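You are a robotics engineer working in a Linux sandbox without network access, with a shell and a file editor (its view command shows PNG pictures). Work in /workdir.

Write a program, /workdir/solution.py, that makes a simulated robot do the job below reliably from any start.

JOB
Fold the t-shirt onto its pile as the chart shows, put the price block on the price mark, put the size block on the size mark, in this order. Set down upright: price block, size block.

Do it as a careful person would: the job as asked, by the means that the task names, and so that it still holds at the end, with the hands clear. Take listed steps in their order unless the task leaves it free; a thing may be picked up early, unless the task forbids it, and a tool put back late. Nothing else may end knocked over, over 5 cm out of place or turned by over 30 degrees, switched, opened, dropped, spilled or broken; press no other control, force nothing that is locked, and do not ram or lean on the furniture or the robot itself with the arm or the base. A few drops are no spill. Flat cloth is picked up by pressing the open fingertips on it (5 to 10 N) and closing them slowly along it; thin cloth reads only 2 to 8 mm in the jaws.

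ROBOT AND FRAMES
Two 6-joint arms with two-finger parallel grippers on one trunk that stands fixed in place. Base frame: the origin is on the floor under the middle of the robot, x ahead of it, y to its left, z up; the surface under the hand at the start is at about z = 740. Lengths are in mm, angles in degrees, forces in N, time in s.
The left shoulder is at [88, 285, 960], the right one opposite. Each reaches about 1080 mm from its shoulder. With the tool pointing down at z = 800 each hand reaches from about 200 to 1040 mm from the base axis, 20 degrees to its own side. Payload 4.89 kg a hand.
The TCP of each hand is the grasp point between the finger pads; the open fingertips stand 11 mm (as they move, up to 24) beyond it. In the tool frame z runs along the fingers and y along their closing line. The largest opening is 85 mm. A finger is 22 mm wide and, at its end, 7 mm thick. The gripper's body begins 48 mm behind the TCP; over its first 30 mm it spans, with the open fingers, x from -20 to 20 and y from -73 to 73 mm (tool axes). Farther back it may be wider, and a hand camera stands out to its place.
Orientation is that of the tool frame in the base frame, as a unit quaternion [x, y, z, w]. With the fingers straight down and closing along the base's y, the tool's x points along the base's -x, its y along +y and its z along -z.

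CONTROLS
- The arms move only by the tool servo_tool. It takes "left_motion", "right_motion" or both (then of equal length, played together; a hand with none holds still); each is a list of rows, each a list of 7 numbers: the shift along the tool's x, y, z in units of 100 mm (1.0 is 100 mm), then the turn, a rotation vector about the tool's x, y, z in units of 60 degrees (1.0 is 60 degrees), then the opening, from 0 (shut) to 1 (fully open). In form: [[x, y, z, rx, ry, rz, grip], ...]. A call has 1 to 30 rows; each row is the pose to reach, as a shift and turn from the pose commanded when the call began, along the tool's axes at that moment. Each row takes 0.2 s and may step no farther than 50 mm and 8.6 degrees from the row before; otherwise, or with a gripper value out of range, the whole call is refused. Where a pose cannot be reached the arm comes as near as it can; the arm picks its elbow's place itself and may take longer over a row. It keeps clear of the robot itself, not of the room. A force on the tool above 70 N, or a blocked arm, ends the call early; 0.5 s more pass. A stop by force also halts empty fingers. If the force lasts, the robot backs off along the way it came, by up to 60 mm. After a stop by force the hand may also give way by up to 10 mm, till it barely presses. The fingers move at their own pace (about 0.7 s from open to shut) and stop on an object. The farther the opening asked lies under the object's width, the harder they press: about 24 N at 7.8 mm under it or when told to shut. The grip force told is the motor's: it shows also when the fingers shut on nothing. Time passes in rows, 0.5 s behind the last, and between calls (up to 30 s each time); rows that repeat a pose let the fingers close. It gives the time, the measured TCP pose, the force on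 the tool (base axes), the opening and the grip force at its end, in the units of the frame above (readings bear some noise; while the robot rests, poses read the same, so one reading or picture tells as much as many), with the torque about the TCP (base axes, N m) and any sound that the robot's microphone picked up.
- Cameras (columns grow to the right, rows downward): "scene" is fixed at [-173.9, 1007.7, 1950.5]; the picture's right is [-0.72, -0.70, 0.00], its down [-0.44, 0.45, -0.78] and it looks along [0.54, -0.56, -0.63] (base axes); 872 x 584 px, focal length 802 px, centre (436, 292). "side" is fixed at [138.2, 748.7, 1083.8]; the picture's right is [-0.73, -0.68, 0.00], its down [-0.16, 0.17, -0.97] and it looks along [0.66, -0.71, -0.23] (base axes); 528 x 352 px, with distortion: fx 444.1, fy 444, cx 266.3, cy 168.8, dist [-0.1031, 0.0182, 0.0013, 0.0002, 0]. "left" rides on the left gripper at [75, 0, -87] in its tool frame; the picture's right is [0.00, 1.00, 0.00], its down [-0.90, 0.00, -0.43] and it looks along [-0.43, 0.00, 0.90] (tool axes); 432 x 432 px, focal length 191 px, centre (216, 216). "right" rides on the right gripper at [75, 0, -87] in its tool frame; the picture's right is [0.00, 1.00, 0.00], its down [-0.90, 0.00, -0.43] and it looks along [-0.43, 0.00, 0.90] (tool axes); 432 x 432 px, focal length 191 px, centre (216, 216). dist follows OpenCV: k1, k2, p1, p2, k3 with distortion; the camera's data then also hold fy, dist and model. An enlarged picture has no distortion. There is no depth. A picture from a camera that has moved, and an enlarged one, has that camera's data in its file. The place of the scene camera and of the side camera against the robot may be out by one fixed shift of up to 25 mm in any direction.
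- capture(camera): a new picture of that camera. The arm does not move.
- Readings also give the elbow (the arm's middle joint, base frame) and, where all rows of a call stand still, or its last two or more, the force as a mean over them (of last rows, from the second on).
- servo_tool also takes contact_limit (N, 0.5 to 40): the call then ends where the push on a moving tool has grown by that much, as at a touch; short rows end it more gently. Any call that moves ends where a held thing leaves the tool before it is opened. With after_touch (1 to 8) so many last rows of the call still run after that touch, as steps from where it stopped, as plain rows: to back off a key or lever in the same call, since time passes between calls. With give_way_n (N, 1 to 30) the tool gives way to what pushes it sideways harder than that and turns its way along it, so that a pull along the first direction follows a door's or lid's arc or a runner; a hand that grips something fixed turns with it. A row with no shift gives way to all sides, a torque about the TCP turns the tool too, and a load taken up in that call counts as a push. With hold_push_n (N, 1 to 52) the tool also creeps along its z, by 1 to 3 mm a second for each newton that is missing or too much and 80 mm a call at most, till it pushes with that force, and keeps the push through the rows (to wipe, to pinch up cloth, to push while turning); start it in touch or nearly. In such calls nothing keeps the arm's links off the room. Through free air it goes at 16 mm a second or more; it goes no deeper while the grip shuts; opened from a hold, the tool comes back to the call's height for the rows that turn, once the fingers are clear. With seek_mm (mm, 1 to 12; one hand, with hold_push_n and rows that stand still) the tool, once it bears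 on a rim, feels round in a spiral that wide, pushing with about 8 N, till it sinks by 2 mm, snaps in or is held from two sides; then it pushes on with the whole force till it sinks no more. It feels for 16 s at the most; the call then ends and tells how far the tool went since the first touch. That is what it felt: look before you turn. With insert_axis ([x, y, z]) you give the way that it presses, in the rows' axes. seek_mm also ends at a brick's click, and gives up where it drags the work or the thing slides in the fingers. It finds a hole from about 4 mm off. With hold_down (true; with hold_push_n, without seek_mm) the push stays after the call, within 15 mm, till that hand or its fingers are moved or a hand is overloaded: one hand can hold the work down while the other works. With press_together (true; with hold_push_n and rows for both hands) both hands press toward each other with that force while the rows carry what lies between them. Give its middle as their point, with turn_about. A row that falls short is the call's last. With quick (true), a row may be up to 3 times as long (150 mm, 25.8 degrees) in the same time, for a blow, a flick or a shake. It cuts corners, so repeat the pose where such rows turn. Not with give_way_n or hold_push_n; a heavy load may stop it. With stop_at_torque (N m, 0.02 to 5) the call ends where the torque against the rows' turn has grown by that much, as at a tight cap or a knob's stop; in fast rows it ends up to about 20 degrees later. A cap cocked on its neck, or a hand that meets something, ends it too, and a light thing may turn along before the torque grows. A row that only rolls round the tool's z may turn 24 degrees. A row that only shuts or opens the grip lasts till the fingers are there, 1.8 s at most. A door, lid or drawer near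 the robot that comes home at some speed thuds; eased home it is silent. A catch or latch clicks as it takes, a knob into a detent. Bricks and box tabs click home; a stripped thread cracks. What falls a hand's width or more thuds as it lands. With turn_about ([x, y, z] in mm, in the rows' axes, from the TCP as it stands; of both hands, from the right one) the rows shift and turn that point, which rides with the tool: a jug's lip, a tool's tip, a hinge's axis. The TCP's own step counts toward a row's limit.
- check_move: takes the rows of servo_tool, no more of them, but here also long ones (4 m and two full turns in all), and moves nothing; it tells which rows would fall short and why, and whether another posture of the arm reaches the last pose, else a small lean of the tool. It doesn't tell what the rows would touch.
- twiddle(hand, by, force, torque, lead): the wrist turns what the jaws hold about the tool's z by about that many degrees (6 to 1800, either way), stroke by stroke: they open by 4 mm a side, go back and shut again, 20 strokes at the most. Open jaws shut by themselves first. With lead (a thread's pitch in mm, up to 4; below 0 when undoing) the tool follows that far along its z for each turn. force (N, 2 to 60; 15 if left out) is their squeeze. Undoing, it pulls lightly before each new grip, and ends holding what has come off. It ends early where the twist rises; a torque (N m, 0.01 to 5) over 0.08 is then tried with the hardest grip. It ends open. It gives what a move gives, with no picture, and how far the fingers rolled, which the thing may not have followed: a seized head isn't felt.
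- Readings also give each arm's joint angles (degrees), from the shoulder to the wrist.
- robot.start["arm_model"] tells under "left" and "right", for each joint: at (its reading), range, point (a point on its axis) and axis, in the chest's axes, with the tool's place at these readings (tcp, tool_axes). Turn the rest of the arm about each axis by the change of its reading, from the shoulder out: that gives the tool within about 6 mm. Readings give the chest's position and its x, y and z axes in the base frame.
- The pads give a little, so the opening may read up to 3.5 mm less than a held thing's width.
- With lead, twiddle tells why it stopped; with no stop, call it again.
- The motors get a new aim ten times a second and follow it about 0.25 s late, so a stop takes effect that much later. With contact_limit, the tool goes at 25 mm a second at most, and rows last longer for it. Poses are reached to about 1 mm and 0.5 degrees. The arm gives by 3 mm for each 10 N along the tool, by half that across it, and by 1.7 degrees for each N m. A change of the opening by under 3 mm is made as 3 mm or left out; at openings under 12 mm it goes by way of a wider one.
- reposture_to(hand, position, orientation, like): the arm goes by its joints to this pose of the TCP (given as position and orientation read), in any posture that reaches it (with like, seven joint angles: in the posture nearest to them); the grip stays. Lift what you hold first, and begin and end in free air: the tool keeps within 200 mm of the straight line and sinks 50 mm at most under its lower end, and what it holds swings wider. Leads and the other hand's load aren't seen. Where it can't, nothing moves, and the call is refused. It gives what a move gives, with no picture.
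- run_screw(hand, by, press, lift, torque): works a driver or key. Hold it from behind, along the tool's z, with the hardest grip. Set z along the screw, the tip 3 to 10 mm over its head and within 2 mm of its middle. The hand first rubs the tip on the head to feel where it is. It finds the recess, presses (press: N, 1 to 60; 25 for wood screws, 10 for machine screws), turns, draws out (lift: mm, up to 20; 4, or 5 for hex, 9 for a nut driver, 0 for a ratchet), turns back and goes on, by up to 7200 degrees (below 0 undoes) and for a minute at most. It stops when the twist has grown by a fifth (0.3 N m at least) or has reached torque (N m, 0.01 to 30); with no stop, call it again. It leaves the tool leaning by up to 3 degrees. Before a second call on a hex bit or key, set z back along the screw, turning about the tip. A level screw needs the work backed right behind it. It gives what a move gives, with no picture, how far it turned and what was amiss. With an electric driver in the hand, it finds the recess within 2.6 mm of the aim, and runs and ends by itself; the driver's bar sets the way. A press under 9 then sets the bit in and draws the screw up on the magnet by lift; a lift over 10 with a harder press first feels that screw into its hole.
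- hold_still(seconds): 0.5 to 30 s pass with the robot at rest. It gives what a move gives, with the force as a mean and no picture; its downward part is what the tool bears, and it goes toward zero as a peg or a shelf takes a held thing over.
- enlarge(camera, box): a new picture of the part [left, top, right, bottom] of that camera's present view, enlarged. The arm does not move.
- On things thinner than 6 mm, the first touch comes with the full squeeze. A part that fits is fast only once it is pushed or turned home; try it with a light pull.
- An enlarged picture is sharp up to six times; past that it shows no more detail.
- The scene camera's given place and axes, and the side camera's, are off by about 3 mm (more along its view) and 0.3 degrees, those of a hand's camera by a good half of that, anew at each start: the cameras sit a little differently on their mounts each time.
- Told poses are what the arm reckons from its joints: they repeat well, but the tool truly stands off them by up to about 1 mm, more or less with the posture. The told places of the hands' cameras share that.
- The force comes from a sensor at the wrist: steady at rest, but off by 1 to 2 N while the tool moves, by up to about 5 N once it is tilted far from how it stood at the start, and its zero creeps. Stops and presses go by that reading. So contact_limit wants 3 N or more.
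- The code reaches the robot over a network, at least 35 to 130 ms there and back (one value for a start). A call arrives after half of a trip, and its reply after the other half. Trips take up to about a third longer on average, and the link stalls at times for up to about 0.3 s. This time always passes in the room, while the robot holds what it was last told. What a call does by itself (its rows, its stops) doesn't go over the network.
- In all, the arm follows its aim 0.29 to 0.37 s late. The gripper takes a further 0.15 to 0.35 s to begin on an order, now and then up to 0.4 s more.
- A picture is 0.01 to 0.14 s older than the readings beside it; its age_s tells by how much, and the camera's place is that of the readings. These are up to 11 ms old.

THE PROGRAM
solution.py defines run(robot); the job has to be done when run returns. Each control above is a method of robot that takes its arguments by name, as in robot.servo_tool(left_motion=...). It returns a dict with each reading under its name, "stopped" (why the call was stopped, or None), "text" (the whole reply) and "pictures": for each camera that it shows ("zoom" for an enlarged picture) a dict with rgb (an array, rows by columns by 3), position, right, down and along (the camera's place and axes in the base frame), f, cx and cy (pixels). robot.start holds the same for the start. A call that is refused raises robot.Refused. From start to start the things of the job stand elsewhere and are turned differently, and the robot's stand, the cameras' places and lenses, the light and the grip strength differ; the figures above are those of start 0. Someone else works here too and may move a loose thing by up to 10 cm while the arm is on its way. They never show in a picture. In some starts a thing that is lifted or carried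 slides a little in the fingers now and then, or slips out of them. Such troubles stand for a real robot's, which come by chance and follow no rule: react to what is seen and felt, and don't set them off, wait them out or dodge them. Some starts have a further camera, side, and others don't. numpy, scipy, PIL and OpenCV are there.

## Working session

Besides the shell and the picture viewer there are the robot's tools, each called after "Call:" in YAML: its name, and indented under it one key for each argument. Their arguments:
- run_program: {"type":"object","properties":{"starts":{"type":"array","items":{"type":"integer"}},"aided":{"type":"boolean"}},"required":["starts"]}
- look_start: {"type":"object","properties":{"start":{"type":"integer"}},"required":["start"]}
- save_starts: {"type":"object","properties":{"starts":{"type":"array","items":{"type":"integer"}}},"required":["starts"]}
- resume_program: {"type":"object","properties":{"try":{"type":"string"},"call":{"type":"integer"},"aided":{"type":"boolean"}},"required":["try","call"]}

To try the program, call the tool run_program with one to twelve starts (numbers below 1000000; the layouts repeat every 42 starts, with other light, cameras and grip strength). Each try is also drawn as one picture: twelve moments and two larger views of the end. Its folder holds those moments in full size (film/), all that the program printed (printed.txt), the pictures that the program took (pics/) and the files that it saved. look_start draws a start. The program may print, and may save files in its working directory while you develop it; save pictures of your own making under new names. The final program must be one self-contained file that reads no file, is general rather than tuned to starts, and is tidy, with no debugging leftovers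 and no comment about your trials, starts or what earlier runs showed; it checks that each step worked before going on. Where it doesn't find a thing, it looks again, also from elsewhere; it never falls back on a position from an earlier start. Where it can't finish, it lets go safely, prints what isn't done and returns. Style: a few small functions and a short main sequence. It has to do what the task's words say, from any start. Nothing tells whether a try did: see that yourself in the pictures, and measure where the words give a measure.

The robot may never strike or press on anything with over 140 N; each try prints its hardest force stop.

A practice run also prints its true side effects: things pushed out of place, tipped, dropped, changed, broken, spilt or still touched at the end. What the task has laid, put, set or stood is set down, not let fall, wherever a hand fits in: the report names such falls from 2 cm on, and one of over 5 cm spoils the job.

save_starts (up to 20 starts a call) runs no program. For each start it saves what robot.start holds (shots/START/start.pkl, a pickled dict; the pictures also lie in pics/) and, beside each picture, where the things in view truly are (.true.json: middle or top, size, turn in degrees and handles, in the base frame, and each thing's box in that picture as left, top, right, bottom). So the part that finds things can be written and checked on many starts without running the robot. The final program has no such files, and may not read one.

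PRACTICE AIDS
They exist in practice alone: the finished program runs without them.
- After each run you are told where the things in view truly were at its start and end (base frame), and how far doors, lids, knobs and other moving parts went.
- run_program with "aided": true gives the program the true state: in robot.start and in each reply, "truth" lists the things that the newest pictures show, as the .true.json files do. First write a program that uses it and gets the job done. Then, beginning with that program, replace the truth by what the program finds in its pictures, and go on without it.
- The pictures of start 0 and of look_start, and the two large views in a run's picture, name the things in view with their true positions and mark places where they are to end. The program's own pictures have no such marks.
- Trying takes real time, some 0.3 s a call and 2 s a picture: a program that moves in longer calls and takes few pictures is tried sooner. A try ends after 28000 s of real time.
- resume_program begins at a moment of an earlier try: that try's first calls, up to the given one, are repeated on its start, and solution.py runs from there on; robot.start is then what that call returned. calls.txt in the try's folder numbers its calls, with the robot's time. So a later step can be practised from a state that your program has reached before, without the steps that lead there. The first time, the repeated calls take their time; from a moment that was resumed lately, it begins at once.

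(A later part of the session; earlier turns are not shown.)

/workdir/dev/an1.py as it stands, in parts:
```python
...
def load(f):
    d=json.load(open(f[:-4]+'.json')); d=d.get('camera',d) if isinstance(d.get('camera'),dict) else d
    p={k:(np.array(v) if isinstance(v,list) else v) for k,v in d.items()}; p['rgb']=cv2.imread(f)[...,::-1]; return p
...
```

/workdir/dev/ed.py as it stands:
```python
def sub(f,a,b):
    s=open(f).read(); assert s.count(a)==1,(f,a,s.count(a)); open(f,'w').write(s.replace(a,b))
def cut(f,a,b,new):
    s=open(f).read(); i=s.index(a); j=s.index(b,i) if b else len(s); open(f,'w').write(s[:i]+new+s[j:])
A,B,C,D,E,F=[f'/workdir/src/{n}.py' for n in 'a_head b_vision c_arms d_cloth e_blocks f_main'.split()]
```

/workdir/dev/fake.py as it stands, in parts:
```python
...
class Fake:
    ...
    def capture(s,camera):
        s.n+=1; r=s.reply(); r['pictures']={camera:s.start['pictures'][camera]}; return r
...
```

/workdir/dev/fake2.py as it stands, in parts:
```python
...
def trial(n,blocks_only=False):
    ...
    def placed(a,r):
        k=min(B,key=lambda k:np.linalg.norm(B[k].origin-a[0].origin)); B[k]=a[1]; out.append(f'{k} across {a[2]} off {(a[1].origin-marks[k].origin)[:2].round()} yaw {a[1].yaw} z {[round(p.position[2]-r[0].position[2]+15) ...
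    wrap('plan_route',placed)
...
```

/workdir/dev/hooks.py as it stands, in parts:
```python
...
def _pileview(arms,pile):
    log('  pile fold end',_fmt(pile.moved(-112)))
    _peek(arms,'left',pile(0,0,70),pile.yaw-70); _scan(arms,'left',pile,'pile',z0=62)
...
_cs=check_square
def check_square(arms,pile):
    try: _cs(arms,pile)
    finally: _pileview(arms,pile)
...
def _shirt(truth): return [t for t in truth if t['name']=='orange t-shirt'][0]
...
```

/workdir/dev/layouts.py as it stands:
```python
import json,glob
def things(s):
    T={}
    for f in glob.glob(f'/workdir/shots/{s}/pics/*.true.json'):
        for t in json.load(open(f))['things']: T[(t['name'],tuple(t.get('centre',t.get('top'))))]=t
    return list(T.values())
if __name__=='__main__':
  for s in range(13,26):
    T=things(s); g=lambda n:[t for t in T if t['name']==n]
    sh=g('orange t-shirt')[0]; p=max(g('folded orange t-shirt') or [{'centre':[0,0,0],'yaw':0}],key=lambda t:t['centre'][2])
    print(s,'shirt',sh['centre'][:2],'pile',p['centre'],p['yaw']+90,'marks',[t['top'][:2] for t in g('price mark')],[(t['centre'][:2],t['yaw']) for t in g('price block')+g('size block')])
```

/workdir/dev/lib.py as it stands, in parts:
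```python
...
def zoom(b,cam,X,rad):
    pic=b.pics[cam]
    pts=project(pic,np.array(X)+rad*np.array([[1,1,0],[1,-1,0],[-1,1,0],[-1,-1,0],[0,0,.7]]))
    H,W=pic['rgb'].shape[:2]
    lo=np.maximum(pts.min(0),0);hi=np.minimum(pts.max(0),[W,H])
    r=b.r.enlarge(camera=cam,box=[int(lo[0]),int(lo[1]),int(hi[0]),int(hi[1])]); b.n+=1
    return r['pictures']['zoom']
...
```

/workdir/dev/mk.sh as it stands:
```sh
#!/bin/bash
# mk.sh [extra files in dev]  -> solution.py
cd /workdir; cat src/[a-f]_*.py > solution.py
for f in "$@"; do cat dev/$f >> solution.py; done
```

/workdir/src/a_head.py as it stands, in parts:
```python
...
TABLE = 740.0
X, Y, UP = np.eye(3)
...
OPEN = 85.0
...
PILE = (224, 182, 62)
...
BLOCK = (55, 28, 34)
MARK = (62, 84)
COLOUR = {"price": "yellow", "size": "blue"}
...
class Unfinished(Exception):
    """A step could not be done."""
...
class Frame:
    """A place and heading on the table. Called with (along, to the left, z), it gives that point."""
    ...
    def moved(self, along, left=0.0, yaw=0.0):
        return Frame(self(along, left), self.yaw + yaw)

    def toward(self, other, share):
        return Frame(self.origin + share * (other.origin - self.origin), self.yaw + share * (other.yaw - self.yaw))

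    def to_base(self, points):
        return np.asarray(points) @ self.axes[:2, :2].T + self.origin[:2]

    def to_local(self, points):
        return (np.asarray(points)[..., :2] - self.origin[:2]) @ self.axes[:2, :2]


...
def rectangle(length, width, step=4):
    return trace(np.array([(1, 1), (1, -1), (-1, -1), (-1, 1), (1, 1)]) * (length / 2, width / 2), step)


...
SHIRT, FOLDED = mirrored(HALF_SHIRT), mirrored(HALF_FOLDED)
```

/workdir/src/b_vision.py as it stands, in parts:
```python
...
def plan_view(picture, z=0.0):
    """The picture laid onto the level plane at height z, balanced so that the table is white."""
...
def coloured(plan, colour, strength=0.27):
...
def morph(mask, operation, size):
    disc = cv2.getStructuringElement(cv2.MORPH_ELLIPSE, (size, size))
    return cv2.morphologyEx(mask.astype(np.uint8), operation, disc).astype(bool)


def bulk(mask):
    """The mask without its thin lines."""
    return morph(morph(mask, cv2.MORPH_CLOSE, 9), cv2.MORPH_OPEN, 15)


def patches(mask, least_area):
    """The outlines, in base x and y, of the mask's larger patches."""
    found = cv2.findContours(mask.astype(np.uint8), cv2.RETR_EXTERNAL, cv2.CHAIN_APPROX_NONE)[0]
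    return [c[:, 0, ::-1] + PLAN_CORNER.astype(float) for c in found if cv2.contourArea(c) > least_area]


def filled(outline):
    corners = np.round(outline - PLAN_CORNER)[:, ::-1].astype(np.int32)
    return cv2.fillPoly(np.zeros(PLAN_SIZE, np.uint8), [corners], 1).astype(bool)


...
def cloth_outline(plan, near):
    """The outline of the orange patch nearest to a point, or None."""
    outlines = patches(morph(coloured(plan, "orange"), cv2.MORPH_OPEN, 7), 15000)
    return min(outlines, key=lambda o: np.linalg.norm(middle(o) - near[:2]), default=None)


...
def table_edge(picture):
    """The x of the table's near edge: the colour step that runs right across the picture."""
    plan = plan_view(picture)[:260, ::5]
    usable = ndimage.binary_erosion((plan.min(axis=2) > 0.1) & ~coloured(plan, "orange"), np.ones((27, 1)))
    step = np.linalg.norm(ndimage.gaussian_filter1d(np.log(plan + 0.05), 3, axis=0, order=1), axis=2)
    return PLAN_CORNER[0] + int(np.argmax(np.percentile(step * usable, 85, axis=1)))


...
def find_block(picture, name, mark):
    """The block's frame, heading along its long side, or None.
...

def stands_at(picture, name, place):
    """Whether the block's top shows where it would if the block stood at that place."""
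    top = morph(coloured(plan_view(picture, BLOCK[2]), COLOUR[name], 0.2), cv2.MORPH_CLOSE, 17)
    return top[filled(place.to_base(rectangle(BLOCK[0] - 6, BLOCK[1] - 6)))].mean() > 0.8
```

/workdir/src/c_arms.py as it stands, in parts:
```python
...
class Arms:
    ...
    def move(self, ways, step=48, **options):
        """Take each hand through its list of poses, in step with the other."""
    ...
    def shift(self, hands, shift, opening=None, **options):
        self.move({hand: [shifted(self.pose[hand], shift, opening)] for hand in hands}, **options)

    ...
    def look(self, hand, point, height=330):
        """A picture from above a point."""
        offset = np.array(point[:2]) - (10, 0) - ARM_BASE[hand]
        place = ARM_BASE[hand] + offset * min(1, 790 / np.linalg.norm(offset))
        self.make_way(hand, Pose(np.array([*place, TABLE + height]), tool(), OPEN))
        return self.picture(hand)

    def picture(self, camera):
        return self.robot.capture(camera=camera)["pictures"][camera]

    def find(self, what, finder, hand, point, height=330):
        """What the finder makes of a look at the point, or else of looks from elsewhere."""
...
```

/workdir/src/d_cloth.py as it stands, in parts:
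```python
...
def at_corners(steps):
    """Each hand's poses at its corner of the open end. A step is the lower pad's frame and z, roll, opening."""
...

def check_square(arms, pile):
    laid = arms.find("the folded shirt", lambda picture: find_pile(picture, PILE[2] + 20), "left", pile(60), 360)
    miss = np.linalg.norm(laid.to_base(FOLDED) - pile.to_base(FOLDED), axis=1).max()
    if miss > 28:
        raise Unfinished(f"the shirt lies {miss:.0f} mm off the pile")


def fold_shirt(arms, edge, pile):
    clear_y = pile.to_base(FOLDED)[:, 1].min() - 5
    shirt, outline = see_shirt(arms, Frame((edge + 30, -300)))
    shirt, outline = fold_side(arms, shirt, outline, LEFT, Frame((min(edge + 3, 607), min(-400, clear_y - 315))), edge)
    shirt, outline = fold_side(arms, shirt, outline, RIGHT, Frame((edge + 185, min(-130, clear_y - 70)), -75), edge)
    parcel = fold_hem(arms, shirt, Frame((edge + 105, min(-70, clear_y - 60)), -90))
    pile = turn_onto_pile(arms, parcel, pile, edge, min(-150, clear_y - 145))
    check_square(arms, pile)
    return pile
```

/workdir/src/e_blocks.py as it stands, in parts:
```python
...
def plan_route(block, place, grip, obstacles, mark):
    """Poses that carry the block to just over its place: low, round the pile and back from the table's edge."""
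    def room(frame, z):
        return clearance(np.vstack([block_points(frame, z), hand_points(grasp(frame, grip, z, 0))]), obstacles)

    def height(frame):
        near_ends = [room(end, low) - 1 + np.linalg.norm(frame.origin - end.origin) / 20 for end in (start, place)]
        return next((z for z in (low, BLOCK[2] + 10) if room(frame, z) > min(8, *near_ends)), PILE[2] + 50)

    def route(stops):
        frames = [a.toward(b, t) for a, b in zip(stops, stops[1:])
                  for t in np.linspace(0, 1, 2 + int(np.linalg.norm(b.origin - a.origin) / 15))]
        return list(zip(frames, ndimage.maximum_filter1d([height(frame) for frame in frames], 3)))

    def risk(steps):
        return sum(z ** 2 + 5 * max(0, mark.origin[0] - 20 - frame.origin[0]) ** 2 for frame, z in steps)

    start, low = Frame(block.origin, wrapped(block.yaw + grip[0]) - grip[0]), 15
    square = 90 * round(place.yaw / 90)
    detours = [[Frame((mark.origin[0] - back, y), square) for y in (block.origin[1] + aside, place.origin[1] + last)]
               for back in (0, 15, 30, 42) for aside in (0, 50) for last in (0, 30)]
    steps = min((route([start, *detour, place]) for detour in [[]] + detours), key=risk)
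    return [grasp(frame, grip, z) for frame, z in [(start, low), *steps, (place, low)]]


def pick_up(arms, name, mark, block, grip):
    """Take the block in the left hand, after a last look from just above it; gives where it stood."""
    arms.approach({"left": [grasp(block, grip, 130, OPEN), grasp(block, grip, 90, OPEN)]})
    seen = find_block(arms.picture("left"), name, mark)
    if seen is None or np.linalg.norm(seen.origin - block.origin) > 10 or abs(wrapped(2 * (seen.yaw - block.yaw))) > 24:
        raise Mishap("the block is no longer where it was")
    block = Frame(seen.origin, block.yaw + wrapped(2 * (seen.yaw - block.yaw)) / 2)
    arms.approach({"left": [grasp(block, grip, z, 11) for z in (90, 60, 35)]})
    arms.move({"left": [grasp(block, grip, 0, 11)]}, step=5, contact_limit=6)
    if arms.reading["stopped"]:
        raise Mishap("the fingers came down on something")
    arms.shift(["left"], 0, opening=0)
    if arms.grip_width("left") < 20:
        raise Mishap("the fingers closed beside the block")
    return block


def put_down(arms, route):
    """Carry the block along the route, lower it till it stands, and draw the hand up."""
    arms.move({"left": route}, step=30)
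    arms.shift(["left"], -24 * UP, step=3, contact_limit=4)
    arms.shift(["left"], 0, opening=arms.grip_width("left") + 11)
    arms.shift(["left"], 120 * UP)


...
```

View /workdir/dev/sheet.png

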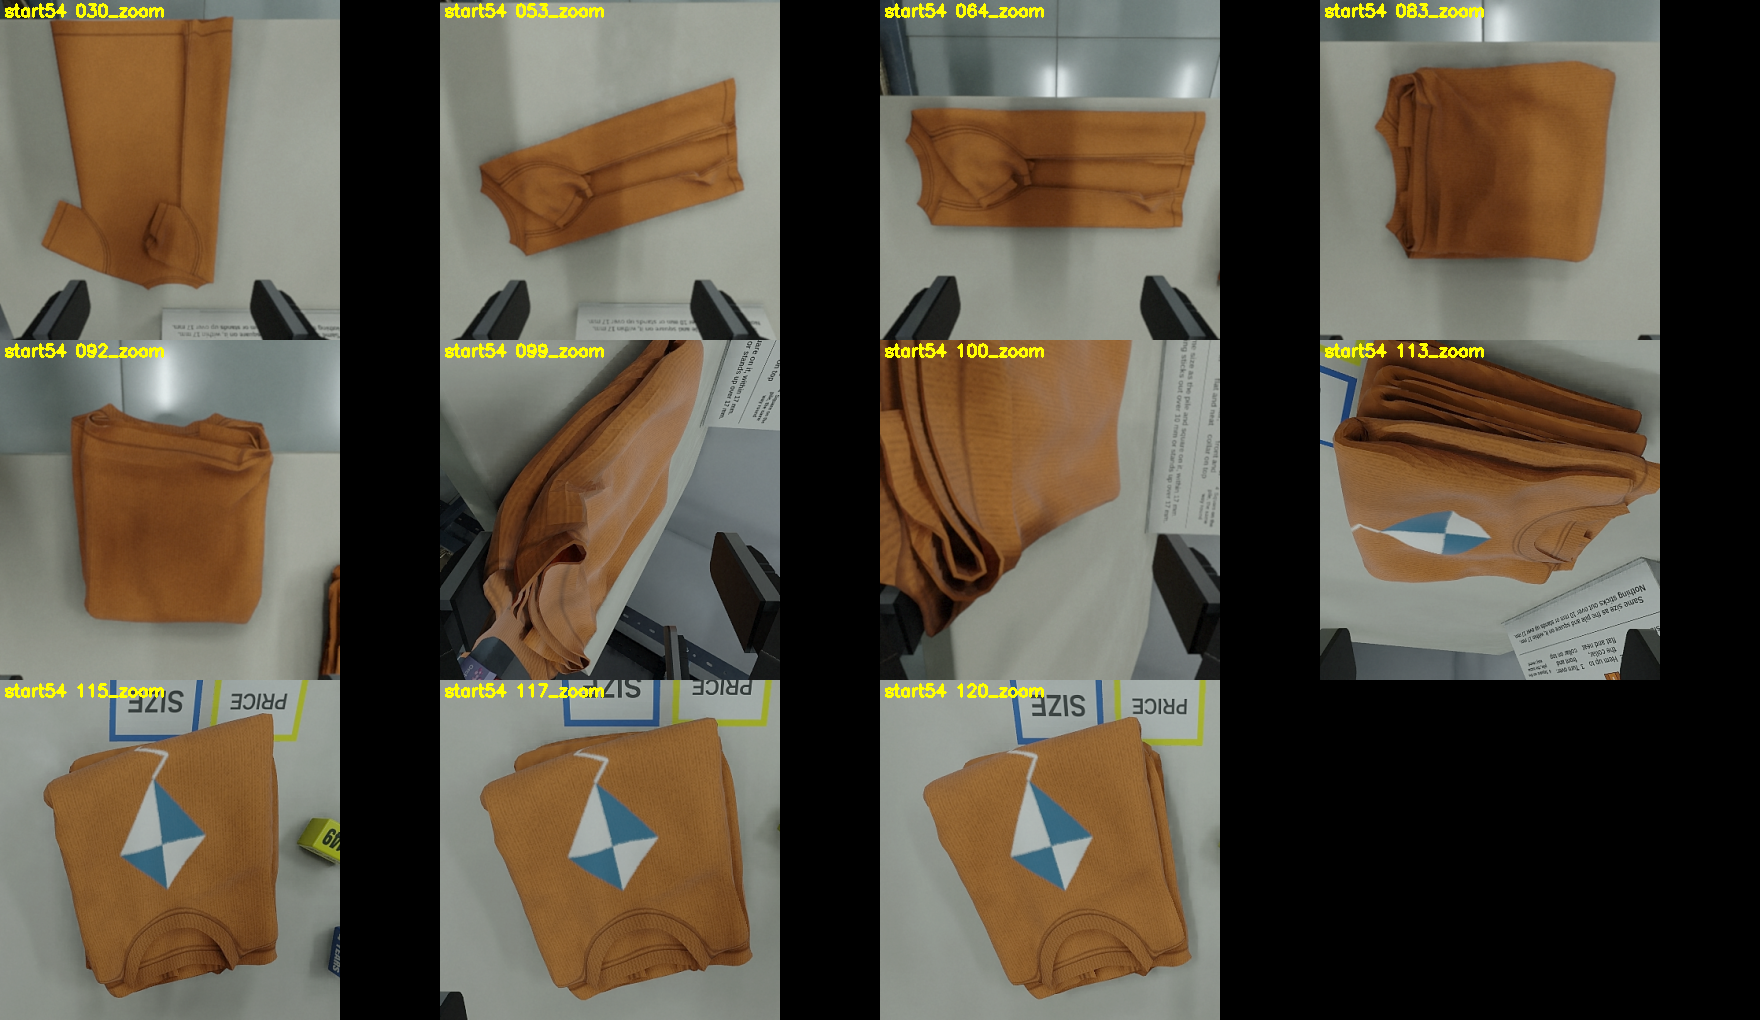

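```bash
cd /workdir/dev; python3 - <<'EOF'
from ed import *
cut(B,'    plan = plan_view(picture)\n    mask = coloured(plan, COLOUR[name], 0.2)','def stands_at','''    plan, camera = plan_view(picture), np.array(picture["position"])
    on_cloth = ndimage.binary_fill_holes(morph(coloured(plan, "orange"), cv2.MORPH_CLOSE, 9))
    mask = coloured(plan, COLOUR[name], 0.2) & ~on_cloth
    outer, inner = (filled(mark.to_base(rectangle(*np.add(MARK, grown)))) for grown in (8, -18))
    fits = [(13, None)]
    for kept in (~outer | inner | bulk(mask), ~outer | inner):
        for outline in patches(morph(mask & kept, cv2.MORPH_CLOSE, 17), 500):
            low = cv2.convexHull(outline.astype(np.float32))
            high = low + (camera[:2] - low) * BLOCK[2] / (camera[2] - TABLE)
            area, shared = cv2.intersectConvexConvex(low, high.astype(np.float32))
            if area > 700:
                centre, size, yaw = cv2.minAreaRect(shared)
                misfit = max(abs(max(size) - BLOCK[0]), abs(min(size) - BLOCK[1]))
                fits.append((misfit, Frame(centre, yaw if size[0] > size[1] else yaw + 90)))
    return min(fits, key=lambda fit: fit[0])[1]


''')
sub(A,'MARK = (62, 84)','CARRY_HEIGHT = 6\nMARK = (62, 84)')
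sub(E,'''        return next((z for z in (low, BLOCK[2] + 10) if room(frame, z) > min(8, *near_ends)), PILE[2] + 50)
''','''        if room(frame, low) > min(8, *near_ends):
            return low
        return BLOCK[2] + 10 if room(frame, BLOCK[2] + 10) > 7 else PILE[2] + 50
''')
sub(E,'- grip[0]), 15\n','- grip[0]), CARRY_HEIGHT\n')
sub(E,'''    arms.shift(["left"], -24 * UP, step=3, contact_limit=4)
''','''    arms.shift(["left"], -(CARRY_HEIGHT + 2) * UP, step=2, contact_limit=12)
''')
sub(E,'''    seen = find_block(arms.picture("left"), name, mark)
    if seen is None or np.linalg.norm(''','''    seen = find_block(arms.picture("left"), name, mark) or block
    if np.linalg.norm(''')
cut(D,'def check_square','def fold_shirt','''def check_square(arms, pile):
    """Make sure that no cloth lies far off the edges of the pile."""
    def finder(picture):
        return cloth_outline(plan_view(picture, PILE[2] + 20), pile.origin)

    laid = pile.to_local(arms.find("the folded shirt", finder, "left", pile(60), 360))
    miss = max(abs(end(laid, axis=0) - end(FOLDED, axis=0)).max() for end in (np.min, np.max))
    if miss > 25:
        raise Unfinished(f"cloth lies {miss:.0f} mm off the edge of the pile")


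''')
EOF
sed -i 's/-r\[0\].position\[2\]+15/-r[0].position[2]+6/g; s/^    wrap(.plan_route.,placed)/    wrap("plan_route",placed); g["check_square"]=lambda *a:None/' fake2.py
python3 fake2.py -b $(seq 0 25) | sed 's/time.*edge//; s/across//g; s/ yaw [-0-9.]*//g' | grep -v "off \[0. 0.\].*off \[0. 0.\].*max 44"
cat > tv4.py <<'EOF'
from an1 import *
# block finder on every left picture of the block phase: compare old and new
go={}; exec(''.join(open(f'/workdir/src_old2/{f}.py').read() for f in('a_head','b_vision')),go)
for d in sorted(glob.glob(sys.argv[1])):
    log=open(d+'/log.txt').read(); m=re.findall(r'find_mark F\(([-\d]+),([-\d]+)',log)[:2]; marks={k:Frame([float(v) for v in x]) for k,x in zip(COLOUR,m)}
    Z=sorted(glob.glob(d+'/pics/*zoom.png'))[-1]; out=[]
    m=re.findall(r'pile fold end F\(([-\d]+),([-\d]+),([-\d.]+)\)',log); pile=Frame([float(v) for v in m[0][:2]],float(m[0][2])).moved(112)
    L=sorted(glob.glob(d+'/pics/*_left.png')); laid=pile.to_local(cloth_outline(plan_view(load([f for f in L if f<Z][-1]),82),pile.origin))
    for f in [f for f in L if f>Z]:
        p=load(f)
        for k in marks:
            a,b=go['find_block'](p,k,marks[k]),find_block(p,k,marks[k]); s=lambda F:None if F is None else (*F.origin[:2].round().astype(int).tolist(),round(F.yaw))
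            if (a is None)!=(b is None) or a and np.linalg.norm(a.origin-b.origin)>2.5: out.append(f'{f[-12:-9]}{k[0]} {s(a)}->{s(b)}')
    print(d.split('start')[-1],'miss',np.r_[laid.min(0)-FOLDED.min(0),laid.max(0)-FOLDED.max(0)].round(),*out)
EOF
python3 tv4.py '../runs/034*'
```

```text
start 10  587.0 | price  (270, 10) off [-12.   0.] z 0x44 max 6 n 17 minx 42 | size  (270, 10) off [-16.   3.] z 11x44 max 44 n 38 minx 27
start 11  637.0 | price  (270, 10) off [0. 0.] z 3x44 max 44 n 18 minx 60 | size  (270, 10) off [-16.  -9.] z 8x44 max 44 n 23 minx 15
start 14  587.0 | price  (270, 10) off [0. 0.] z 0x44 max 6 n 23 minx 57 | size  (270, 10) off [-4.  0.] z 11x44 max 44 n 40 minx 42
start 15  637.0 | price  (270, 10) off [-4.  0.] z 0x44 max 6 n 14 minx 53 | size  (270, 10) off [0. 0.] z 12x44 max 44 n 41 minx 42
start 17  587.0 | price  (270, 10) off [-4. 18.] z 0x44 max 6 n 14 minx 52 | size  (270, 10) off [0. 0.] z 9x44 max 44 n 38 minx 15
start 18  587.0 | price  (90, 10) off [-6.  0.] z 8x44 max 44 n 28 minx 42 | size  (90, 10) off [-6.  0.] z 11x44 max 44 n 27 minx 42
start 19  637.0 | price  (90, 10) off [-18.   0.] z 0x44 max 6 n 22 minx 27 | size  (270, 10) off [-18.   0.] z 11x44 max 44 n 40 minx 27
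start 20  587.0 | price  (0, 20) off [-6.  0.] z 0x44 max 6 n 20 minx 45 | size  (180, 10) off [-2.  0.] z 10x44 max 44 n 35 minx 45
start 21  587.0 | price  (90, 10) off [0. 0.] z 11x44 max 44 n 31 minx 42 | size  (270, 10) off [-20.   9.] z 9x44 max 44 n 29 minx 27
42 miss [ 9.  5. 22. 47.] 134p None->(648, 241, 90) 150s None->(647, 146, 90) 152p None->(648, 241, 90)
43 miss [ 4.  4. -7. 12.] 146p None->(649, 293, 90) 162s (651, 204, 90)->(648, 200, 90) 164p None->(649, 294, 90) 164s None->(648, 201, 90)
49 miss [ -3.  -5. -11.  -4.] 136p (653, 194, 90)->(649, 189, 90) 141p (650, 189, 86)->(646, 189, 90) 151s None->(649, 94, 90) 153p (652, 194, 90)->(649, 189, 90)
52 miss [ 4. -6. -5.  1.] 134p None->(638, 187, 90) 150p (632, 191, 87)->(638, 191, 90) 160s (633, 99, 94)->(636, 95, 90) 162p None->(638, 187, 90)
54 miss [ -4. -16.   1.   8.] 135p None->(648, 190, 90) 151s (814, 529, 63)->(648, 95, 90) 153p None->(648, 190, 90)
56 miss [-1. -4. -9.  3.] 134p (653, 231, 85)->(651, 234, 90) 150p None->(650, 233, 90) 150s (645, 136, 84)->(645, 140, 84) 152p (652, 231, 83)->(651, 234, 90)
57 miss [5. 1. 0. 1.] 135p None->(687, 236, 90) 139p None->(686, 237, 90) 144p None->(687, 236, 90) 162p None->(687, 235, 90) 162s None->(702, 145, 106) 164p None->(687, 236, 90)
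59 miss [ 9. -3.  2. -1.] 133p (643, 207, 24)->(648, 205, 24) 151p (643, 208, 24)->(647, 205, 25)
60 miss [-4. -3. -9.  7.] 135p None->(640, 141, 90) 135s (803, 537, 56)->(667, 316, 21) 151p (635, 144, 90)->(640, 140, 90) 151s None->(649, 46, 93) 153p None->(640, 143, 90) 153s (805, 537, 56)->(648, 47, 90)
62 miss [  0.   1. -11.  -3.] 137p (642, 194, 90)->(642, 190, 90) 155p (641, 194, 90)->(641, 190, 90)
63 miss [ 7. -6. -5. -3.] 134p (651, 182, 77)->(652, 186, 77) 152p (651, 182, 77)->(652, 186, 77) 152s None->(631, 99, 73)
64 miss [ 5. -0. -7.  1.] 156p None->(650, 190, 90)
```

```bash
cd /workdir/dev; python3 - <<'EOF'
from an1 import *
T=[]
for f in('034_start54/pics/151','034_start60/pics/135','034_start43/pics/146','034_start56/pics/150'):
    plan=plan_view(load(f'../runs/{f}_left.png')); t=(np.clip(plan*.8,0,1)**.8*255).astype(np.uint8); t[coloured(plan,'blue',.2)]=(255,0,255)
    T.append(t[:560,900:][::-1,::-1,::-1])
cv2.imwrite('t.png',cv2.resize(np.hstack(T),None,fx=.65,fy=.65,interpolation=cv2.INTER_AREA))
EOF
```

```text
(no output)
```

View /workdir/dev/t.png

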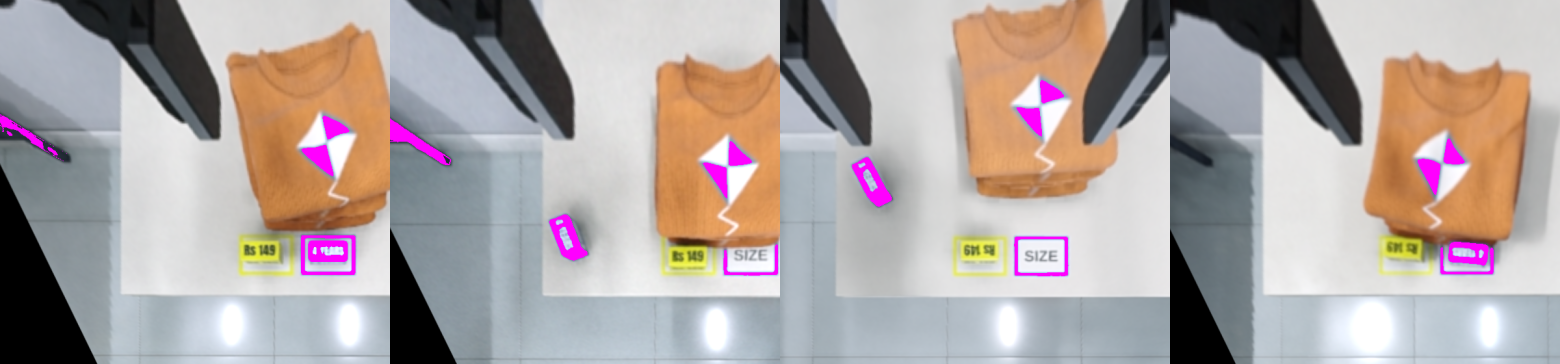

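```bash
cd /workdir/dev; python3 - <<'EOF'
from ed import *
sub(B,'''    mask = coloured(plan, COLOUR[name], 0.2) & ~on_cloth
''','''    on_table = filled(mark(0)[:2] + rectangle(600, 680) + (230, 0))
    mask = coloured(plan, COLOUR[name], 0.2) & on_table & ~on_cloth
''')
EOF
python3 tv4.py '../runs/034_start[56]*' | cut -c1-150
cat > x13.py <<'EOF'
_lay=lay_on_pile
def _pt(arms):
    arms.robot.capture(camera='left'); return {round(t['centre'][2]/21):(np.array(t['centre'][:2]),t['yaw']) for t in arms.robot.truth if t['name'].startswith('folded')}
def lay_on_pile(arms,start,hang,pile):
    def carry(steps,**o): arms.move(at_corners(steps),**o)
    rng=np.random.default_rng(int(hang*1000))
    lifted, fold, high = start.moved(hang - 60), pile.moved(-PILE[0] / 2), PILE[2] + hang + 25
    before, end, z_end = -50, hang - 42, PILE[2] + 28
    shares = np.linspace(0, 1, 11)[1:]
    carry([(start.toward(lifted, t * t), 9 + (hang + 11) * t, 61 - 11 * t) for t in shares])
    carry([(lifted.toward(fold.moved(before), t), min(high, hang + 20 + 400 * t), 50) for t in (*shares, 1, 1)], step=25)
    last=_pt(arms)
    def note(tag):
        now=_pt(arms); d={k:(round(float(np.linalg.norm(now[k][0]-last[k][0]))),now[k][1]-last[k][1]) for k in now if k in last}; last.update(now)
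        t=_shirt(arms.robot.truth); c=np.array(t['corners']); L=np.column_stack([f.to_local(c),c[:,2]-740]).round().astype(int); L=L[np.argsort(L[:,0])[:2]]
        log('  CYC',tag,max(v[0] for v in d.values()),d,L[np.argsort(L[:,1])].tolist(),f.to_local(t['centre']).round())
    for i in range(30):
        top=last[max(last)]; f=Frame(top[0],top[1]+90).moved(-112+rng.normal()*2,rng.normal()*3,rng.normal())
        dz=(0,9,-12)[i%3]
        steps=[(f.moved(before + (end - before) * np.sin(t * np.pi / 2)), z_end + (hang - 63+dz) * np.cos(t * np.pi / 2), 50 - 5 * t) for t in np.linspace(0, 1, 15)]
        carry(steps[:8]); note(f'{i} {dz} edge'); carry(steps[8:]); note(f'{i} {dz} down')
        carry([(f.moved(end-20),z_end+70,47),(f.moved(end-70),high-20,50),(f.moved(0),high,50),(f.moved(before),high,50),(f.moved(before),high,50),(f.moved(before),high,50)],step=30)
    carry([(f.moved(before + (end - before) * np.sin(t * np.pi / 2)), z_end + (hang - 63) * np.cos(t * np.pi / 2), 50 - 5 * t) for t in np.linspace(0, 1, 15)])
    opened = [(f.moved(end), z_end, 45, opening) for opening in (20, 40, 60, OPEN, OPEN, OPEN)]
    away = [(f.moved(end + ahead), z_end + z, 45, OPEN) for ahead, z in ((12, 6), (20, 30), (0, 90))]
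    arms.move(at_corners(opened + away))
def check_square(arms,pile): arms.look('left',pile(60),360); _pileview(arms,pile)
EOF
./mk.sh hooks.py x13.py
```

```text
52 miss [ 4. -6. -5.  1.] 134p None->(638, 187, 90) 150p (632, 191, 87)->(638, 191, 90) 160s (633, 99, 94)->(636, 95, 90) 162p None->(638, 187, 90)
54 miss [ -4. -16.   1.   8.] 135p None->(648, 190, 90) 151s (814, 529, 63)->(648, 95, 90) 153p None->(648, 190, 90)
56 miss [-1. -4. -9.  3.] 134p (653, 231, 85)->(651, 234, 90) 150p None->(650, 233, 90) 150s (645, 136, 84)->(645, 140, 84) 152p (652, 231, 83)->(651,
57 miss [5. 1. 0. 1.] 135p None->(687, 236, 90) 139p None->(686, 237, 90) 144p None->(687, 236, 90) 162p None->(687, 235, 90) 162s None->(702, 145, 10
59 miss [ 9. -3.  2. -1.] 133p (643, 207, 24)->(648, 205, 24) 151p (643, 208, 24)->(647, 205, 25)
60 miss [-4. -3. -9.  7.] 135p None->(640, 141, 90) 135s (803, 537, 56)->(667, 316, 21) 151p (635, 144, 90)->(640, 140, 90) 151s None->(649, 46, 93) 1
62 miss [  0.   1. -11.  -3.] 137p (642, 194, 90)->(642, 190, 90) 155p (641, 194, 90)->(641, 190, 90)
63 miss [ 7. -6. -5. -3.] 134p (651, 182, 77)->(652, 186, 77) 152p (651, 182, 77)->(652, 186, 77) 152s None->(631, 99, 73)
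64 miss [ 5. -0. -7.  1.] 156p None->(650, 190, 90)
```

Call:
run_program:
  starts: [84,94,95,99,101,103,105,108]
  aided: true

```text
start 84: the program ran to its end; ended at 477 s after 272 calls; force stops 0; side effects: none; picture: runs/042_start84/film.png
truly, at the start (base frame, mm): orange t-shirt middle [866.0, -223.0, 742.0], its own corners (two of the hem, then the upper outer ends) [[636.0, -393.0, 742.0], [633.0, -60.0, 742.0], [978.0, 30.0, 743.0], [984.0, -474.0, 743.0]], the middle of its top edge [1069.0, -221.0, 742.0], 100% lying open; price block middle [665.0, 371.0, 757.0], turned 94.0 degrees; price mark top [647.0, 240.0, 740.0], turned -90.0 degrees; size block middle [803.0, 378.0, 757.0], turned 112.0 degrees; size mark top [647.0, 145.0, 740.0], turned -90.0 degrees; folded orange t-shirt middle [790.0, 176.0, 792.0], turned -79.0 degrees; folded orange t-shirt middle [801.0, 182.0, 771.0], turned -78.0 degrees; folded orange t-shirt middle [795.0, 186.0, 750.0], turned -80.0 degrees
truly, at the end (base frame, mm): orange t-shirt middle [787.0, 229.0, 813.0], its own corners (two of the hem, then the upper outer ends) [[901.0, 252.0, 814.0], [900.0, 184.0, 813.0], [783.0, 274.0, 816.0], [791.0, 173.0, 812.0]], the middle of its top edge [893.0, 240.0, 812.0], 28% lying open; price block middle [648.0, 238.0, 757.0], turned 90.0 degrees; price mark top [647.0, 240.0, 740.0], turned -90.0 degrees; size block middle [647.0, 143.0, 757.0], turned 90.0 degrees; size mark top [647.0, 145.0, 740.0], turned -90.0 degrees; folded orange t-shirt middle [805.0, 223.0, 792.0], turned -86.0 degrees; folded orange t-shirt middle [805.0, 197.0, 771.0], turned -100.0 degrees; folded orange t-shirt middle [792.0, 174.0, 750.0], turned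 -77.0 degrees; basket tray middle [545.0, -945.0, 978.0], turned 179.0 degrees

start 94: the program ran to its end; ended at 493 s after 272 calls; force stops 0; side effects: none; picture: runs/042_start94/film.png
truly, at the start (base frame, mm): orange t-shirt middle [841.0, -305.0, 742.0], its own corners (two of the hem, then the upper outer ends) [[622.0, -488.0, 742.0], [598.0, -156.0, 742.0], [937.0, -45.0, 743.0], [974.0, -548.0, 743.0]], the middle of its top edge [1043.0, -290.0, 742.0], 100% lying open; price block middle [643.0, 336.0, 757.0], turned 76.0 degrees; price mark top [647.0, 190.0, 740.0], turned -90.0 degrees; size block middle [837.0, 351.0, 757.0], turned 108.0 degrees; size mark top [647.0, 95.0, 740.0], turned -90.0 degrees; folded orange t-shirt middle [761.0, 161.0, 792.0], turned -93.0 degrees; folded orange t-shirt middle [772.0, 157.0, 771.0], turned -92.0 degrees; folded orange t-shirt middle [765.0, 160.0, 750.0], turned -95.0 degrees
truly, at the end (base frame, mm): orange t-shirt middle [761.0, 210.0, 813.0], its own corners (two of the hem, then the upper outer ends) [[866.0, 235.0, 812.0], [869.0, 183.0, 812.0], [761.0, 252.0, 817.0], [764.0, 165.0, 812.0]], the middle of its top edge [865.0, 224.0, 812.0], 27% lying open; price block middle [628.0, 197.0, 757.0], turned 98.0 degrees; price mark top [647.0, 190.0, 740.0], turned -90.0 degrees; size block middle [631.0, 97.0, 757.0], turned 90.0 degrees; size mark top [647.0, 95.0, 740.0], turned -90.0 degrees; folded orange t-shirt middle [787.0, 212.0, 792.0], turned -89.0 degrees; folded orange t-shirt middle [784.0, 191.0, 760.0], turned -109.0 degrees; folded orange t-shirt middle [770.0, 155.0, 750.0], turned -83.0 degrees

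start 95: the program ran to its end; ended at 516 s after 304 calls; force stops 0; side effects: none; picture: runs/042_start95/film.png
truly, at the start (base frame, mm): orange t-shirt middle [892.0, -188.0, 742.0], its own corners (two of the hem, then the upper outer ends) [[650.0, -338.0, 742.0], [672.0, -6.0, 742.0], [1024.0, 56.0, 743.0], [989.0, -447.0, 743.0]], the middle of its top edge [1094.0, -202.0, 742.0], 100% lying open; price block middle [897.0, 373.0, 757.0], turned -3.0 degrees; price mark top [697.0, 290.0, 740.0], turned -90.0 degrees; size block middle [724.0, 364.0, 757.0], turned 131.0 degrees; size mark top [697.0, 195.0, 740.0], turned -90.0 degrees; folded orange t-shirt middle [807.0, 197.0, 792.0], turned -83.0 degrees; folded orange t-shirt middle [819.0, 202.0, 771.0], turned -82.0 degrees; folded orange t-shirt middle [813.0, 205.0, 750.0], turned -84.0 degrees
truly, at the end (base frame, mm): orange t-shirt middle [803.0, 182.0, 814.0], its own corners (two of the hem, then the upper outer ends) [[873.0, 257.0, 813.0], [914.0, 195.0, 815.0], [787.0, 223.0, 815.0], [844.0, 147.0, 813.0]], the middle of its top edge [896.0, 240.0, 806.0], 28% lying open; price block middle [698.0, 293.0, 757.0], turned 9.0 degrees; price mark top [697.0, 290.0, 740.0], turned -90.0 degrees; size block middle [685.0, 186.0, 757.0], turned 105.0 degrees; size mark top [697.0, 195.0, 740.0], turned -90.0 degrees; folded orange t-shirt middle [819.0, 189.0, 792.0], turned -57.0 degrees; folded orange t-shirt middle [841.0, 217.0, 771.0], turned -78.0 degrees; folded orange t-shirt middle [827.0, 173.0, 750.0], turned -74.0 degrees; basket tray middle [595.0, -895.0, 978.0], turned 179.0 degrees
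Not done: size block (the size block would not stay on its mark)

start 99: the program ran to its end; ended at 498 s after 273 calls; force stops 0; side effects: none; picture: runs/042_start99/film.png
truly, at the start (base frame, mm): orange t-shirt middle [889.0, -279.0, 742.0], its own corners (two of the hem, then the upper outer ends) [[644.0, -425.0, 742.0], [672.0, -94.0, 742.0], [1025.0, -37.0, 743.0], [982.0, -540.0, 743.0]], the middle of its top edge [1091.0, -296.0, 742.0], 100% lying open; price block middle [724.0, 400.0, 757.0], turned 2.0 degrees; price mark top [697.0, 240.0, 740.0], turned -90.0 degrees; size block middle [914.0, 409.0, 757.0], turned 70.0 degrees; size mark top [697.0, 145.0, 740.0], turned -90.0 degrees; folded orange t-shirt middle [837.0, 165.0, 792.0], turned -75.0 degrees; folded orange t-shirt middle [848.0, 168.0, 771.0], turned -74.0 degrees; folded orange t-shirt middle [841.0, 174.0, 750.0], turned -77.0 degrees
truly, at the end (base frame, mm): orange t-shirt middle [837.0, 225.0, 814.0], its own corners (two of the hem, then the upper outer ends) [[944.0, 258.0, 814.0], [944.0, 206.0, 817.0], [837.0, 275.0, 815.0], [848.0, 171.0, 811.0]], the middle of its top edge [943.0, 238.0, 810.0], 26% lying open; price block middle [692.0, 242.0, 757.0], turned -89.0 degrees; price mark top [697.0, 240.0, 740.0], turned -90.0 degrees; size block middle [695.0, 145.0, 757.0], turned 90.0 degrees; size mark top [697.0, 145.0, 740.0], turned -90.0 degrees; folded orange t-shirt middle [858.0, 219.0, 792.0], turned -82.0 degrees; folded orange t-shirt middle [856.0, 196.0, 771.0], turned -96.0 degrees; folded orange t-shirt middle [842.0, 166.0, 750.0], turned -73.0 degrees; basket tray middle [595.0, -945.0, 978.0], turned 179.0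 degrees

start 101: the program ran to its end; ended at 476 s after 272 calls; force stops 0; side effects: none; picture: runs/042_start101/film.png
truly, at the start (base frame, mm): orange t-shirt middle [850.0, -286.0, 742.0], its own corners (two of the hem, then the upper outer ends) [[619.0, -454.0, 742.0], [618.0, -121.0, 742.0], [964.0, -34.0, 743.0], [966.0, -538.0, 743.0]], the middle of its top edge [1053.0, -286.0, 742.0], 100% lying open; price block middle [642.0, 363.0, 757.0], turned 136.0 degrees; price mark top [647.0, 190.0, 740.0], turned -90.0 degrees; size block middle [828.0, 333.0, 757.0], turned 49.0 degrees; size mark top [647.0, 95.0, 740.0], turned -90.0 degrees; folded orange t-shirt middle [766.0, 144.0, 792.0], turned -68.0 degrees; folded orange t-shirt middle [777.0, 143.0, 771.0], turned -67.0 degrees; folded orange t-shirt middle [769.0, 147.0, 750.0], turned -69.0 degrees
truly, at the end (base frame, mm): orange t-shirt middle [767.0, 167.0, 813.0], its own corners (two of the hem, then the upper outer ends) [[853.0, 239.0, 815.0], [878.0, 181.0, 812.0], [744.0, 193.0, 816.0], [790.0, 128.0, 812.0]], the middle of its top edge [861.0, 223.0, 811.0], 28% lying open; price block middle [644.0, 207.0, 757.0], turned 23.0 degrees; price mark top [647.0, 190.0, 740.0], turned -90.0 degrees; size block middle [650.0, 97.0, 757.0], turned 112.0 degrees; size mark top [647.0, 95.0, 740.0], turned -90.0 degrees; folded orange t-shirt middle [792.0, 175.0, 792.0], turned -58.0 degrees; folded orange t-shirt middle [800.0, 156.0, 771.0], turned -71.0 degrees; folded orange t-shirt middle [787.0, 119.0, 750.0], turned -57.0 degrees

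start 103: the program ran to its end; ended at 487 s after 273 calls; force stops 0; side effects: none; picture: runs/042_start103/film.png
truly, at the start (base frame, mm): orange t-shirt middle [900.0, -289.0, 742.0], its own corners (two of the hem, then the upper outer ends) [[660.0, -442.0, 742.0], [678.0, -110.0, 742.0], [1028.0, -43.0, 743.0], [1001.0, -547.0, 743.0]], the middle of its top edge [1102.0, -300.0, 742.0], 100% lying open; price block middle [778.0, 309.0, 757.0], turned 155.0 degrees; price mark top [697.0, 190.0, 740.0], turned -90.0 degrees; size block middle [945.0, 307.0, 757.0], turned 119.0 degrees; size mark top [697.0, 95.0, 740.0], turned -90.0 degrees; folded orange t-shirt middle [805.0, 109.0, 792.0], turned -90.0 degrees; folded orange t-shirt middle [818.0, 108.0, 771.0], turned -89.0 degrees; folded orange t-shirt middle [809.0, 112.0, 750.0], turned -91.0 degrees
truly, at the end (base frame, mm): orange t-shirt middle [809.0, 167.0, 814.0], its own corners (two of the hem, then the upper outer ends) [[914.0, 192.0, 813.0], [916.0, 127.0, 811.0], [816.0, 208.0, 815.0], [813.0, 112.0, 812.0]], the middle of its top edge [920.0, 169.0, 810.0], 25% lying open; price block middle [677.0, 196.0, 757.0], turned -91.0 degrees; price mark top [697.0, 190.0, 740.0], turned -90.0 degrees; size block middle [678.0, 96.0, 757.0], turned 91.0 degrees; size mark top [697.0, 95.0, 740.0], turned -90.0 degrees; folded orange t-shirt middle [837.0, 159.0, 792.0], turned -95.0 degrees; folded orange t-shirt middle [831.0, 142.0, 771.0], turned -109.0 degrees; folded orange t-shirt middle [814.0, 111.0, 750.0], turned -87.0 degrees

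start 105: the program ran to its end; ended at 494 s after 273 calls; force stops 0; side effects: none; picture: runs/042_start105/film.png
truly, at the start (base frame, mm): orange t-shirt middle [867.0, -327.0, 742.0], its own corners (two of the hem, then the upper outer ends) [[635.0, -494.0, 742.0], [635.0, -161.0, 742.0], [982.0, -75.0, 743.0], [982.0, -580.0, 743.0]], the middle of its top edge [1070.0, -327.0, 742.0], 100% lying open; price block middle [823.0, 294.0, 757.0], turned -172.0 degrees; price mark top [647.0, 190.0, 740.0], turned -90.0 degrees; size block middle [727.0, 322.0, 757.0], turned 132.0 degrees; size mark top [647.0, 95.0, 740.0], turned -90.0 degrees; folded orange t-shirt middle [763.0, 127.0, 792.0], turned -104.0 degrees; folded orange t-shirt middle [772.0, 117.0, 771.0], turned -103.0 degrees; folded orange t-shirt middle [767.0, 126.0, 750.0], turned -106.0 degrees
truly, at the end (base frame, mm): orange t-shirt middle [799.0, 166.0, 813.0], its own corners (two of the hem, then the upper outer ends) [[912.0, 190.0, 809.0], [892.0, 114.0, 812.0], [819.0, 209.0, 817.0], [788.0, 113.0, 812.0]], the middle of its top edge [909.0, 144.0, 807.0], 28% lying open; price block middle [646.0, 191.0, 757.0], turned -103.0 degrees; price mark top [647.0, 190.0, 740.0], turned -90.0 degrees; size block middle [627.0, 105.0, 757.0], turned 77.0 degrees; size mark top [647.0, 95.0, 740.0], turned -90.0 degrees; folded orange t-shirt middle [817.0, 163.0, 792.0], turned -103.0 degrees; folded orange t-shirt middle [803.0, 148.0, 771.0], turned -117.0 degrees; folded orange t-shirt middle [765.0, 113.0, 750.0], turned -101.0 degrees

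start 108: the program ran to its end; ended at 477 s after 282 calls; force stops 0; side effects: none; picture: runs/042_start108/film.png
truly, at the start (base frame, mm): orange t-shirt middle [846.0, -288.0, 742.0], its own corners (two of the hem, then the upper outer ends) [[623.0, -466.0, 742.0], [606.0, -133.0, 742.0], [948.0, -30.0, 743.0], [973.0, -534.0, 743.0]], the middle of its top edge [1049.0, -278.0, 742.0], 100% lying open; price block middle [645.0, 279.0, 757.0], turned -133.0 degrees; price mark top [647.0, 190.0, 740.0], turned -90.0 degrees; size block middle [840.0, 340.0, 757.0], turned -61.0 degrees; size mark top [647.0, 95.0, 740.0], turned -90.0 degrees
truly, at the end (base frame, mm): orange t-shirt middle [857.0, 249.0, 802.0], its own corners (two of the hem, then the upper outer ends) [[960.0, 314.0, 773.0], [957.0, 235.0, 819.0], [857.0, 284.0, 784.0], [851.0, 219.0, 820.0]], the middle of its top edge [969.0, 260.0, 801.0], 24% lying open; price block middle [646.0, 187.0, 757.0], turned -91.0 degrees; price mark top [647.0, 190.0, 740.0], turned -90.0 degrees; size block middle [646.0, 92.0, 757.0], turned -90.0 degrees; size mark top [647.0, 95.0, 740.0], turned -90.0 degrees; folded orange t-shirt middle [889.0, 218.0, 800.0], turned -77.0 degrees; folded orange t-shirt middle [862.0, 134.0, 750.0], turned -84.0 degrees; folded orange t-shirt middle [897.0, 177.0, 767.0], turned -85.0 degrees
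```

```bash
cd /workdir; for d in runs/042*; do echo "== ${d##*start}" $(grep CYC $d/log.txt | awk '$5>0{printf "%s/%s/%s:%s ",$2,$3,$4,$5}'); done; grep -v "truth\|capture" runs/042_start84/log.txt | grep -B3 -A1 -m3 -E "CYC [0-9]+ -?[0-9]+ [a-z]+ ([5-9]|[1-9][0-9]) " | cut -c1-220
```

```text
== 101 0/0/down:1 9/0/edge:59 15/0/edge:1
== 103 6/0/edge:1 18/0/edge:56 21/0/edge:1 23/-12/down:1
== 105 3/0/edge:64 10/9/down:1 11/-12/down:1 14/-12/down:1 29/-12/down:1
== 108 10/9/edge:59 14/-12/down:1 23/-12/edge:1
== 84 4/9/edge:1 5/-12/edge:1 6/0/edge:59 20/-12/down:1
== 94 3/0/edge:72 7/9/edge:1 7/9/down:1 8/-12/edge:1 8/-12/down:1 9/0/edge:1 21/0/down:1
== 95 5/-12/edge:57 22/9/edge:1
== 99 6/0/edge:57 12/0/edge:1 27/0/edge:1 29/-12/edge:1
  CYC 5 -12 down 0 {38: (0, 0.0), 37: (0, 0.0), 36: (0, 0.0)} [[-2, -77, 83], [5, 101, 73]] [87.  6.]
[110] carry<lay_on_pile t=203 | l [ 601  222 1025] e[-0.4  0.1  0.8] F[ 0.2 -0.4  0.1] w6.6 f17.2 | r [ 630   69 1025] e[-0.   0.1 -0.5] F[-0.6 -1.3  0.3] w6.6 f18.1 
[111] carry<lay_on_pile t=205 | l [730 249 930] e[-0.3  0.3  0.6] F[-0.5 -0.6 -0.1] w6.6 f17.7 | r [762  97 931] e[0.4 0.  0. ] F[-1.  -1.5  0. ] w6.6 f17.7 
  CYC 6 0 edge 59 {38: (59, -7.0), 37: (25, -22.0), 36: (5, 3.0)} [[-1, -84, 37], [-4, 94, 44]] [57.  5.]
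[113] carry<lay_on_pile t=208 | l [785 262 846] e[-0.3  0.7  1.3] F[ 0.3 -0.8  1. ] w6.6 f17.3 | r [818 109 847] e[0.2 0.4 0.3] F[ 0.1 -1.3  0.8] w6.6 f18.0 
```

```bash
cd /workdir; sed -n '/pile fold end/,$p' runs/042_start95/log.txt | grep -E "find_block|let_go|stands_at|stopped|plan_grasp" | cut -c1-110 | tr '\n' ';' | sed 's/  > //g; s/find_block/fb/g' | cut -c1-1500; python3 - <<'EOF'
import glob,cv2,numpy as np
fs=sorted(glob.glob('/workdir/runs/042_start95/pics/*_left.png'))[-4:]
cv2.imwrite('/workdir/dev/sheet.png',np.hstack([(255*(cv2.resize(cv2.imread(f)[40:300,86:346],(330,330))/255.)**.8).astype(np.uint8) for f in fs]))
EOF
```

```text
fb F(898,370,176.2);fb F(724,363,131.3);plan_grasp ((90 10) F(698,289,-171.6));fb F(897,370,177.1);stands_at True;fb F(725,363,131.6);fb None;plan_grasp ((270 10) F(680,193,-261.6));fb F(726,365,131.5);stands_at False;fb None;fb F(701,294,9.0);stands_at False;fb F(680,190,94.3);fb F(701,292,5.0);plan_grasp ((270 30) F(682,184,-261.6));fb F(674,190,90.0);stands_at False;fb F(682,181,112.3);fb F(701,293,8.8);plan_grasp ((270 30) F(682,184,-261.6));fb F(691,183,90.0);[285] let_go<recovering t=492 | l [673 177 922] e[ 0.1 -0.3  0.4] F[-1.2  1.  -0.6] w85.2 f0.1 | r [ 598 -519 ;stands_at False;fb F(682,181,113.2);fb F(701,293,6.9);plan_grasp ((270 30) F(682,184,-261.6));fb F(691,183,90.0);[291] let_go<recovering t=499 | l [673 176 922] e[-0.1 -0.4  0.8] F[-1.9  1.3 -0.1] w85.2 f0.0 | r [ 601 -520 ;stands_at False;fb F(682,181,113.8);fb F(701,293,7.7);plan_grasp ((270 30) F(682,184,-261.6));fb F(691,183,90.0);[297] let_go<recovering t=507 | l [673 176 922] e[-0.1 -0.2  0.5] F[-1.6  0.7 -0.2] w85.2 f0.0 | r [ 601 -520 ;stands_at False;fb F(682,181,112.5);fb F(701,294,9.0);plan_grasp ((270 30) F(682,184,-261.6));fb F(691,183,90.0);[303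] let_go<recovering t=514 | l [674 176 922] e[ 0.4 -0.8  0.5] F[-1.7  0.8  0. ] w85.2 f0.0 | r [ 601 -520 ;[304] let_go<run t=516 | l [674 176 982] e[ 0.5 -0.7  0.5] F[-1.2  1.8 -0.3] w85.2 f0.1 | r [ 601 -520 1120] e;
```

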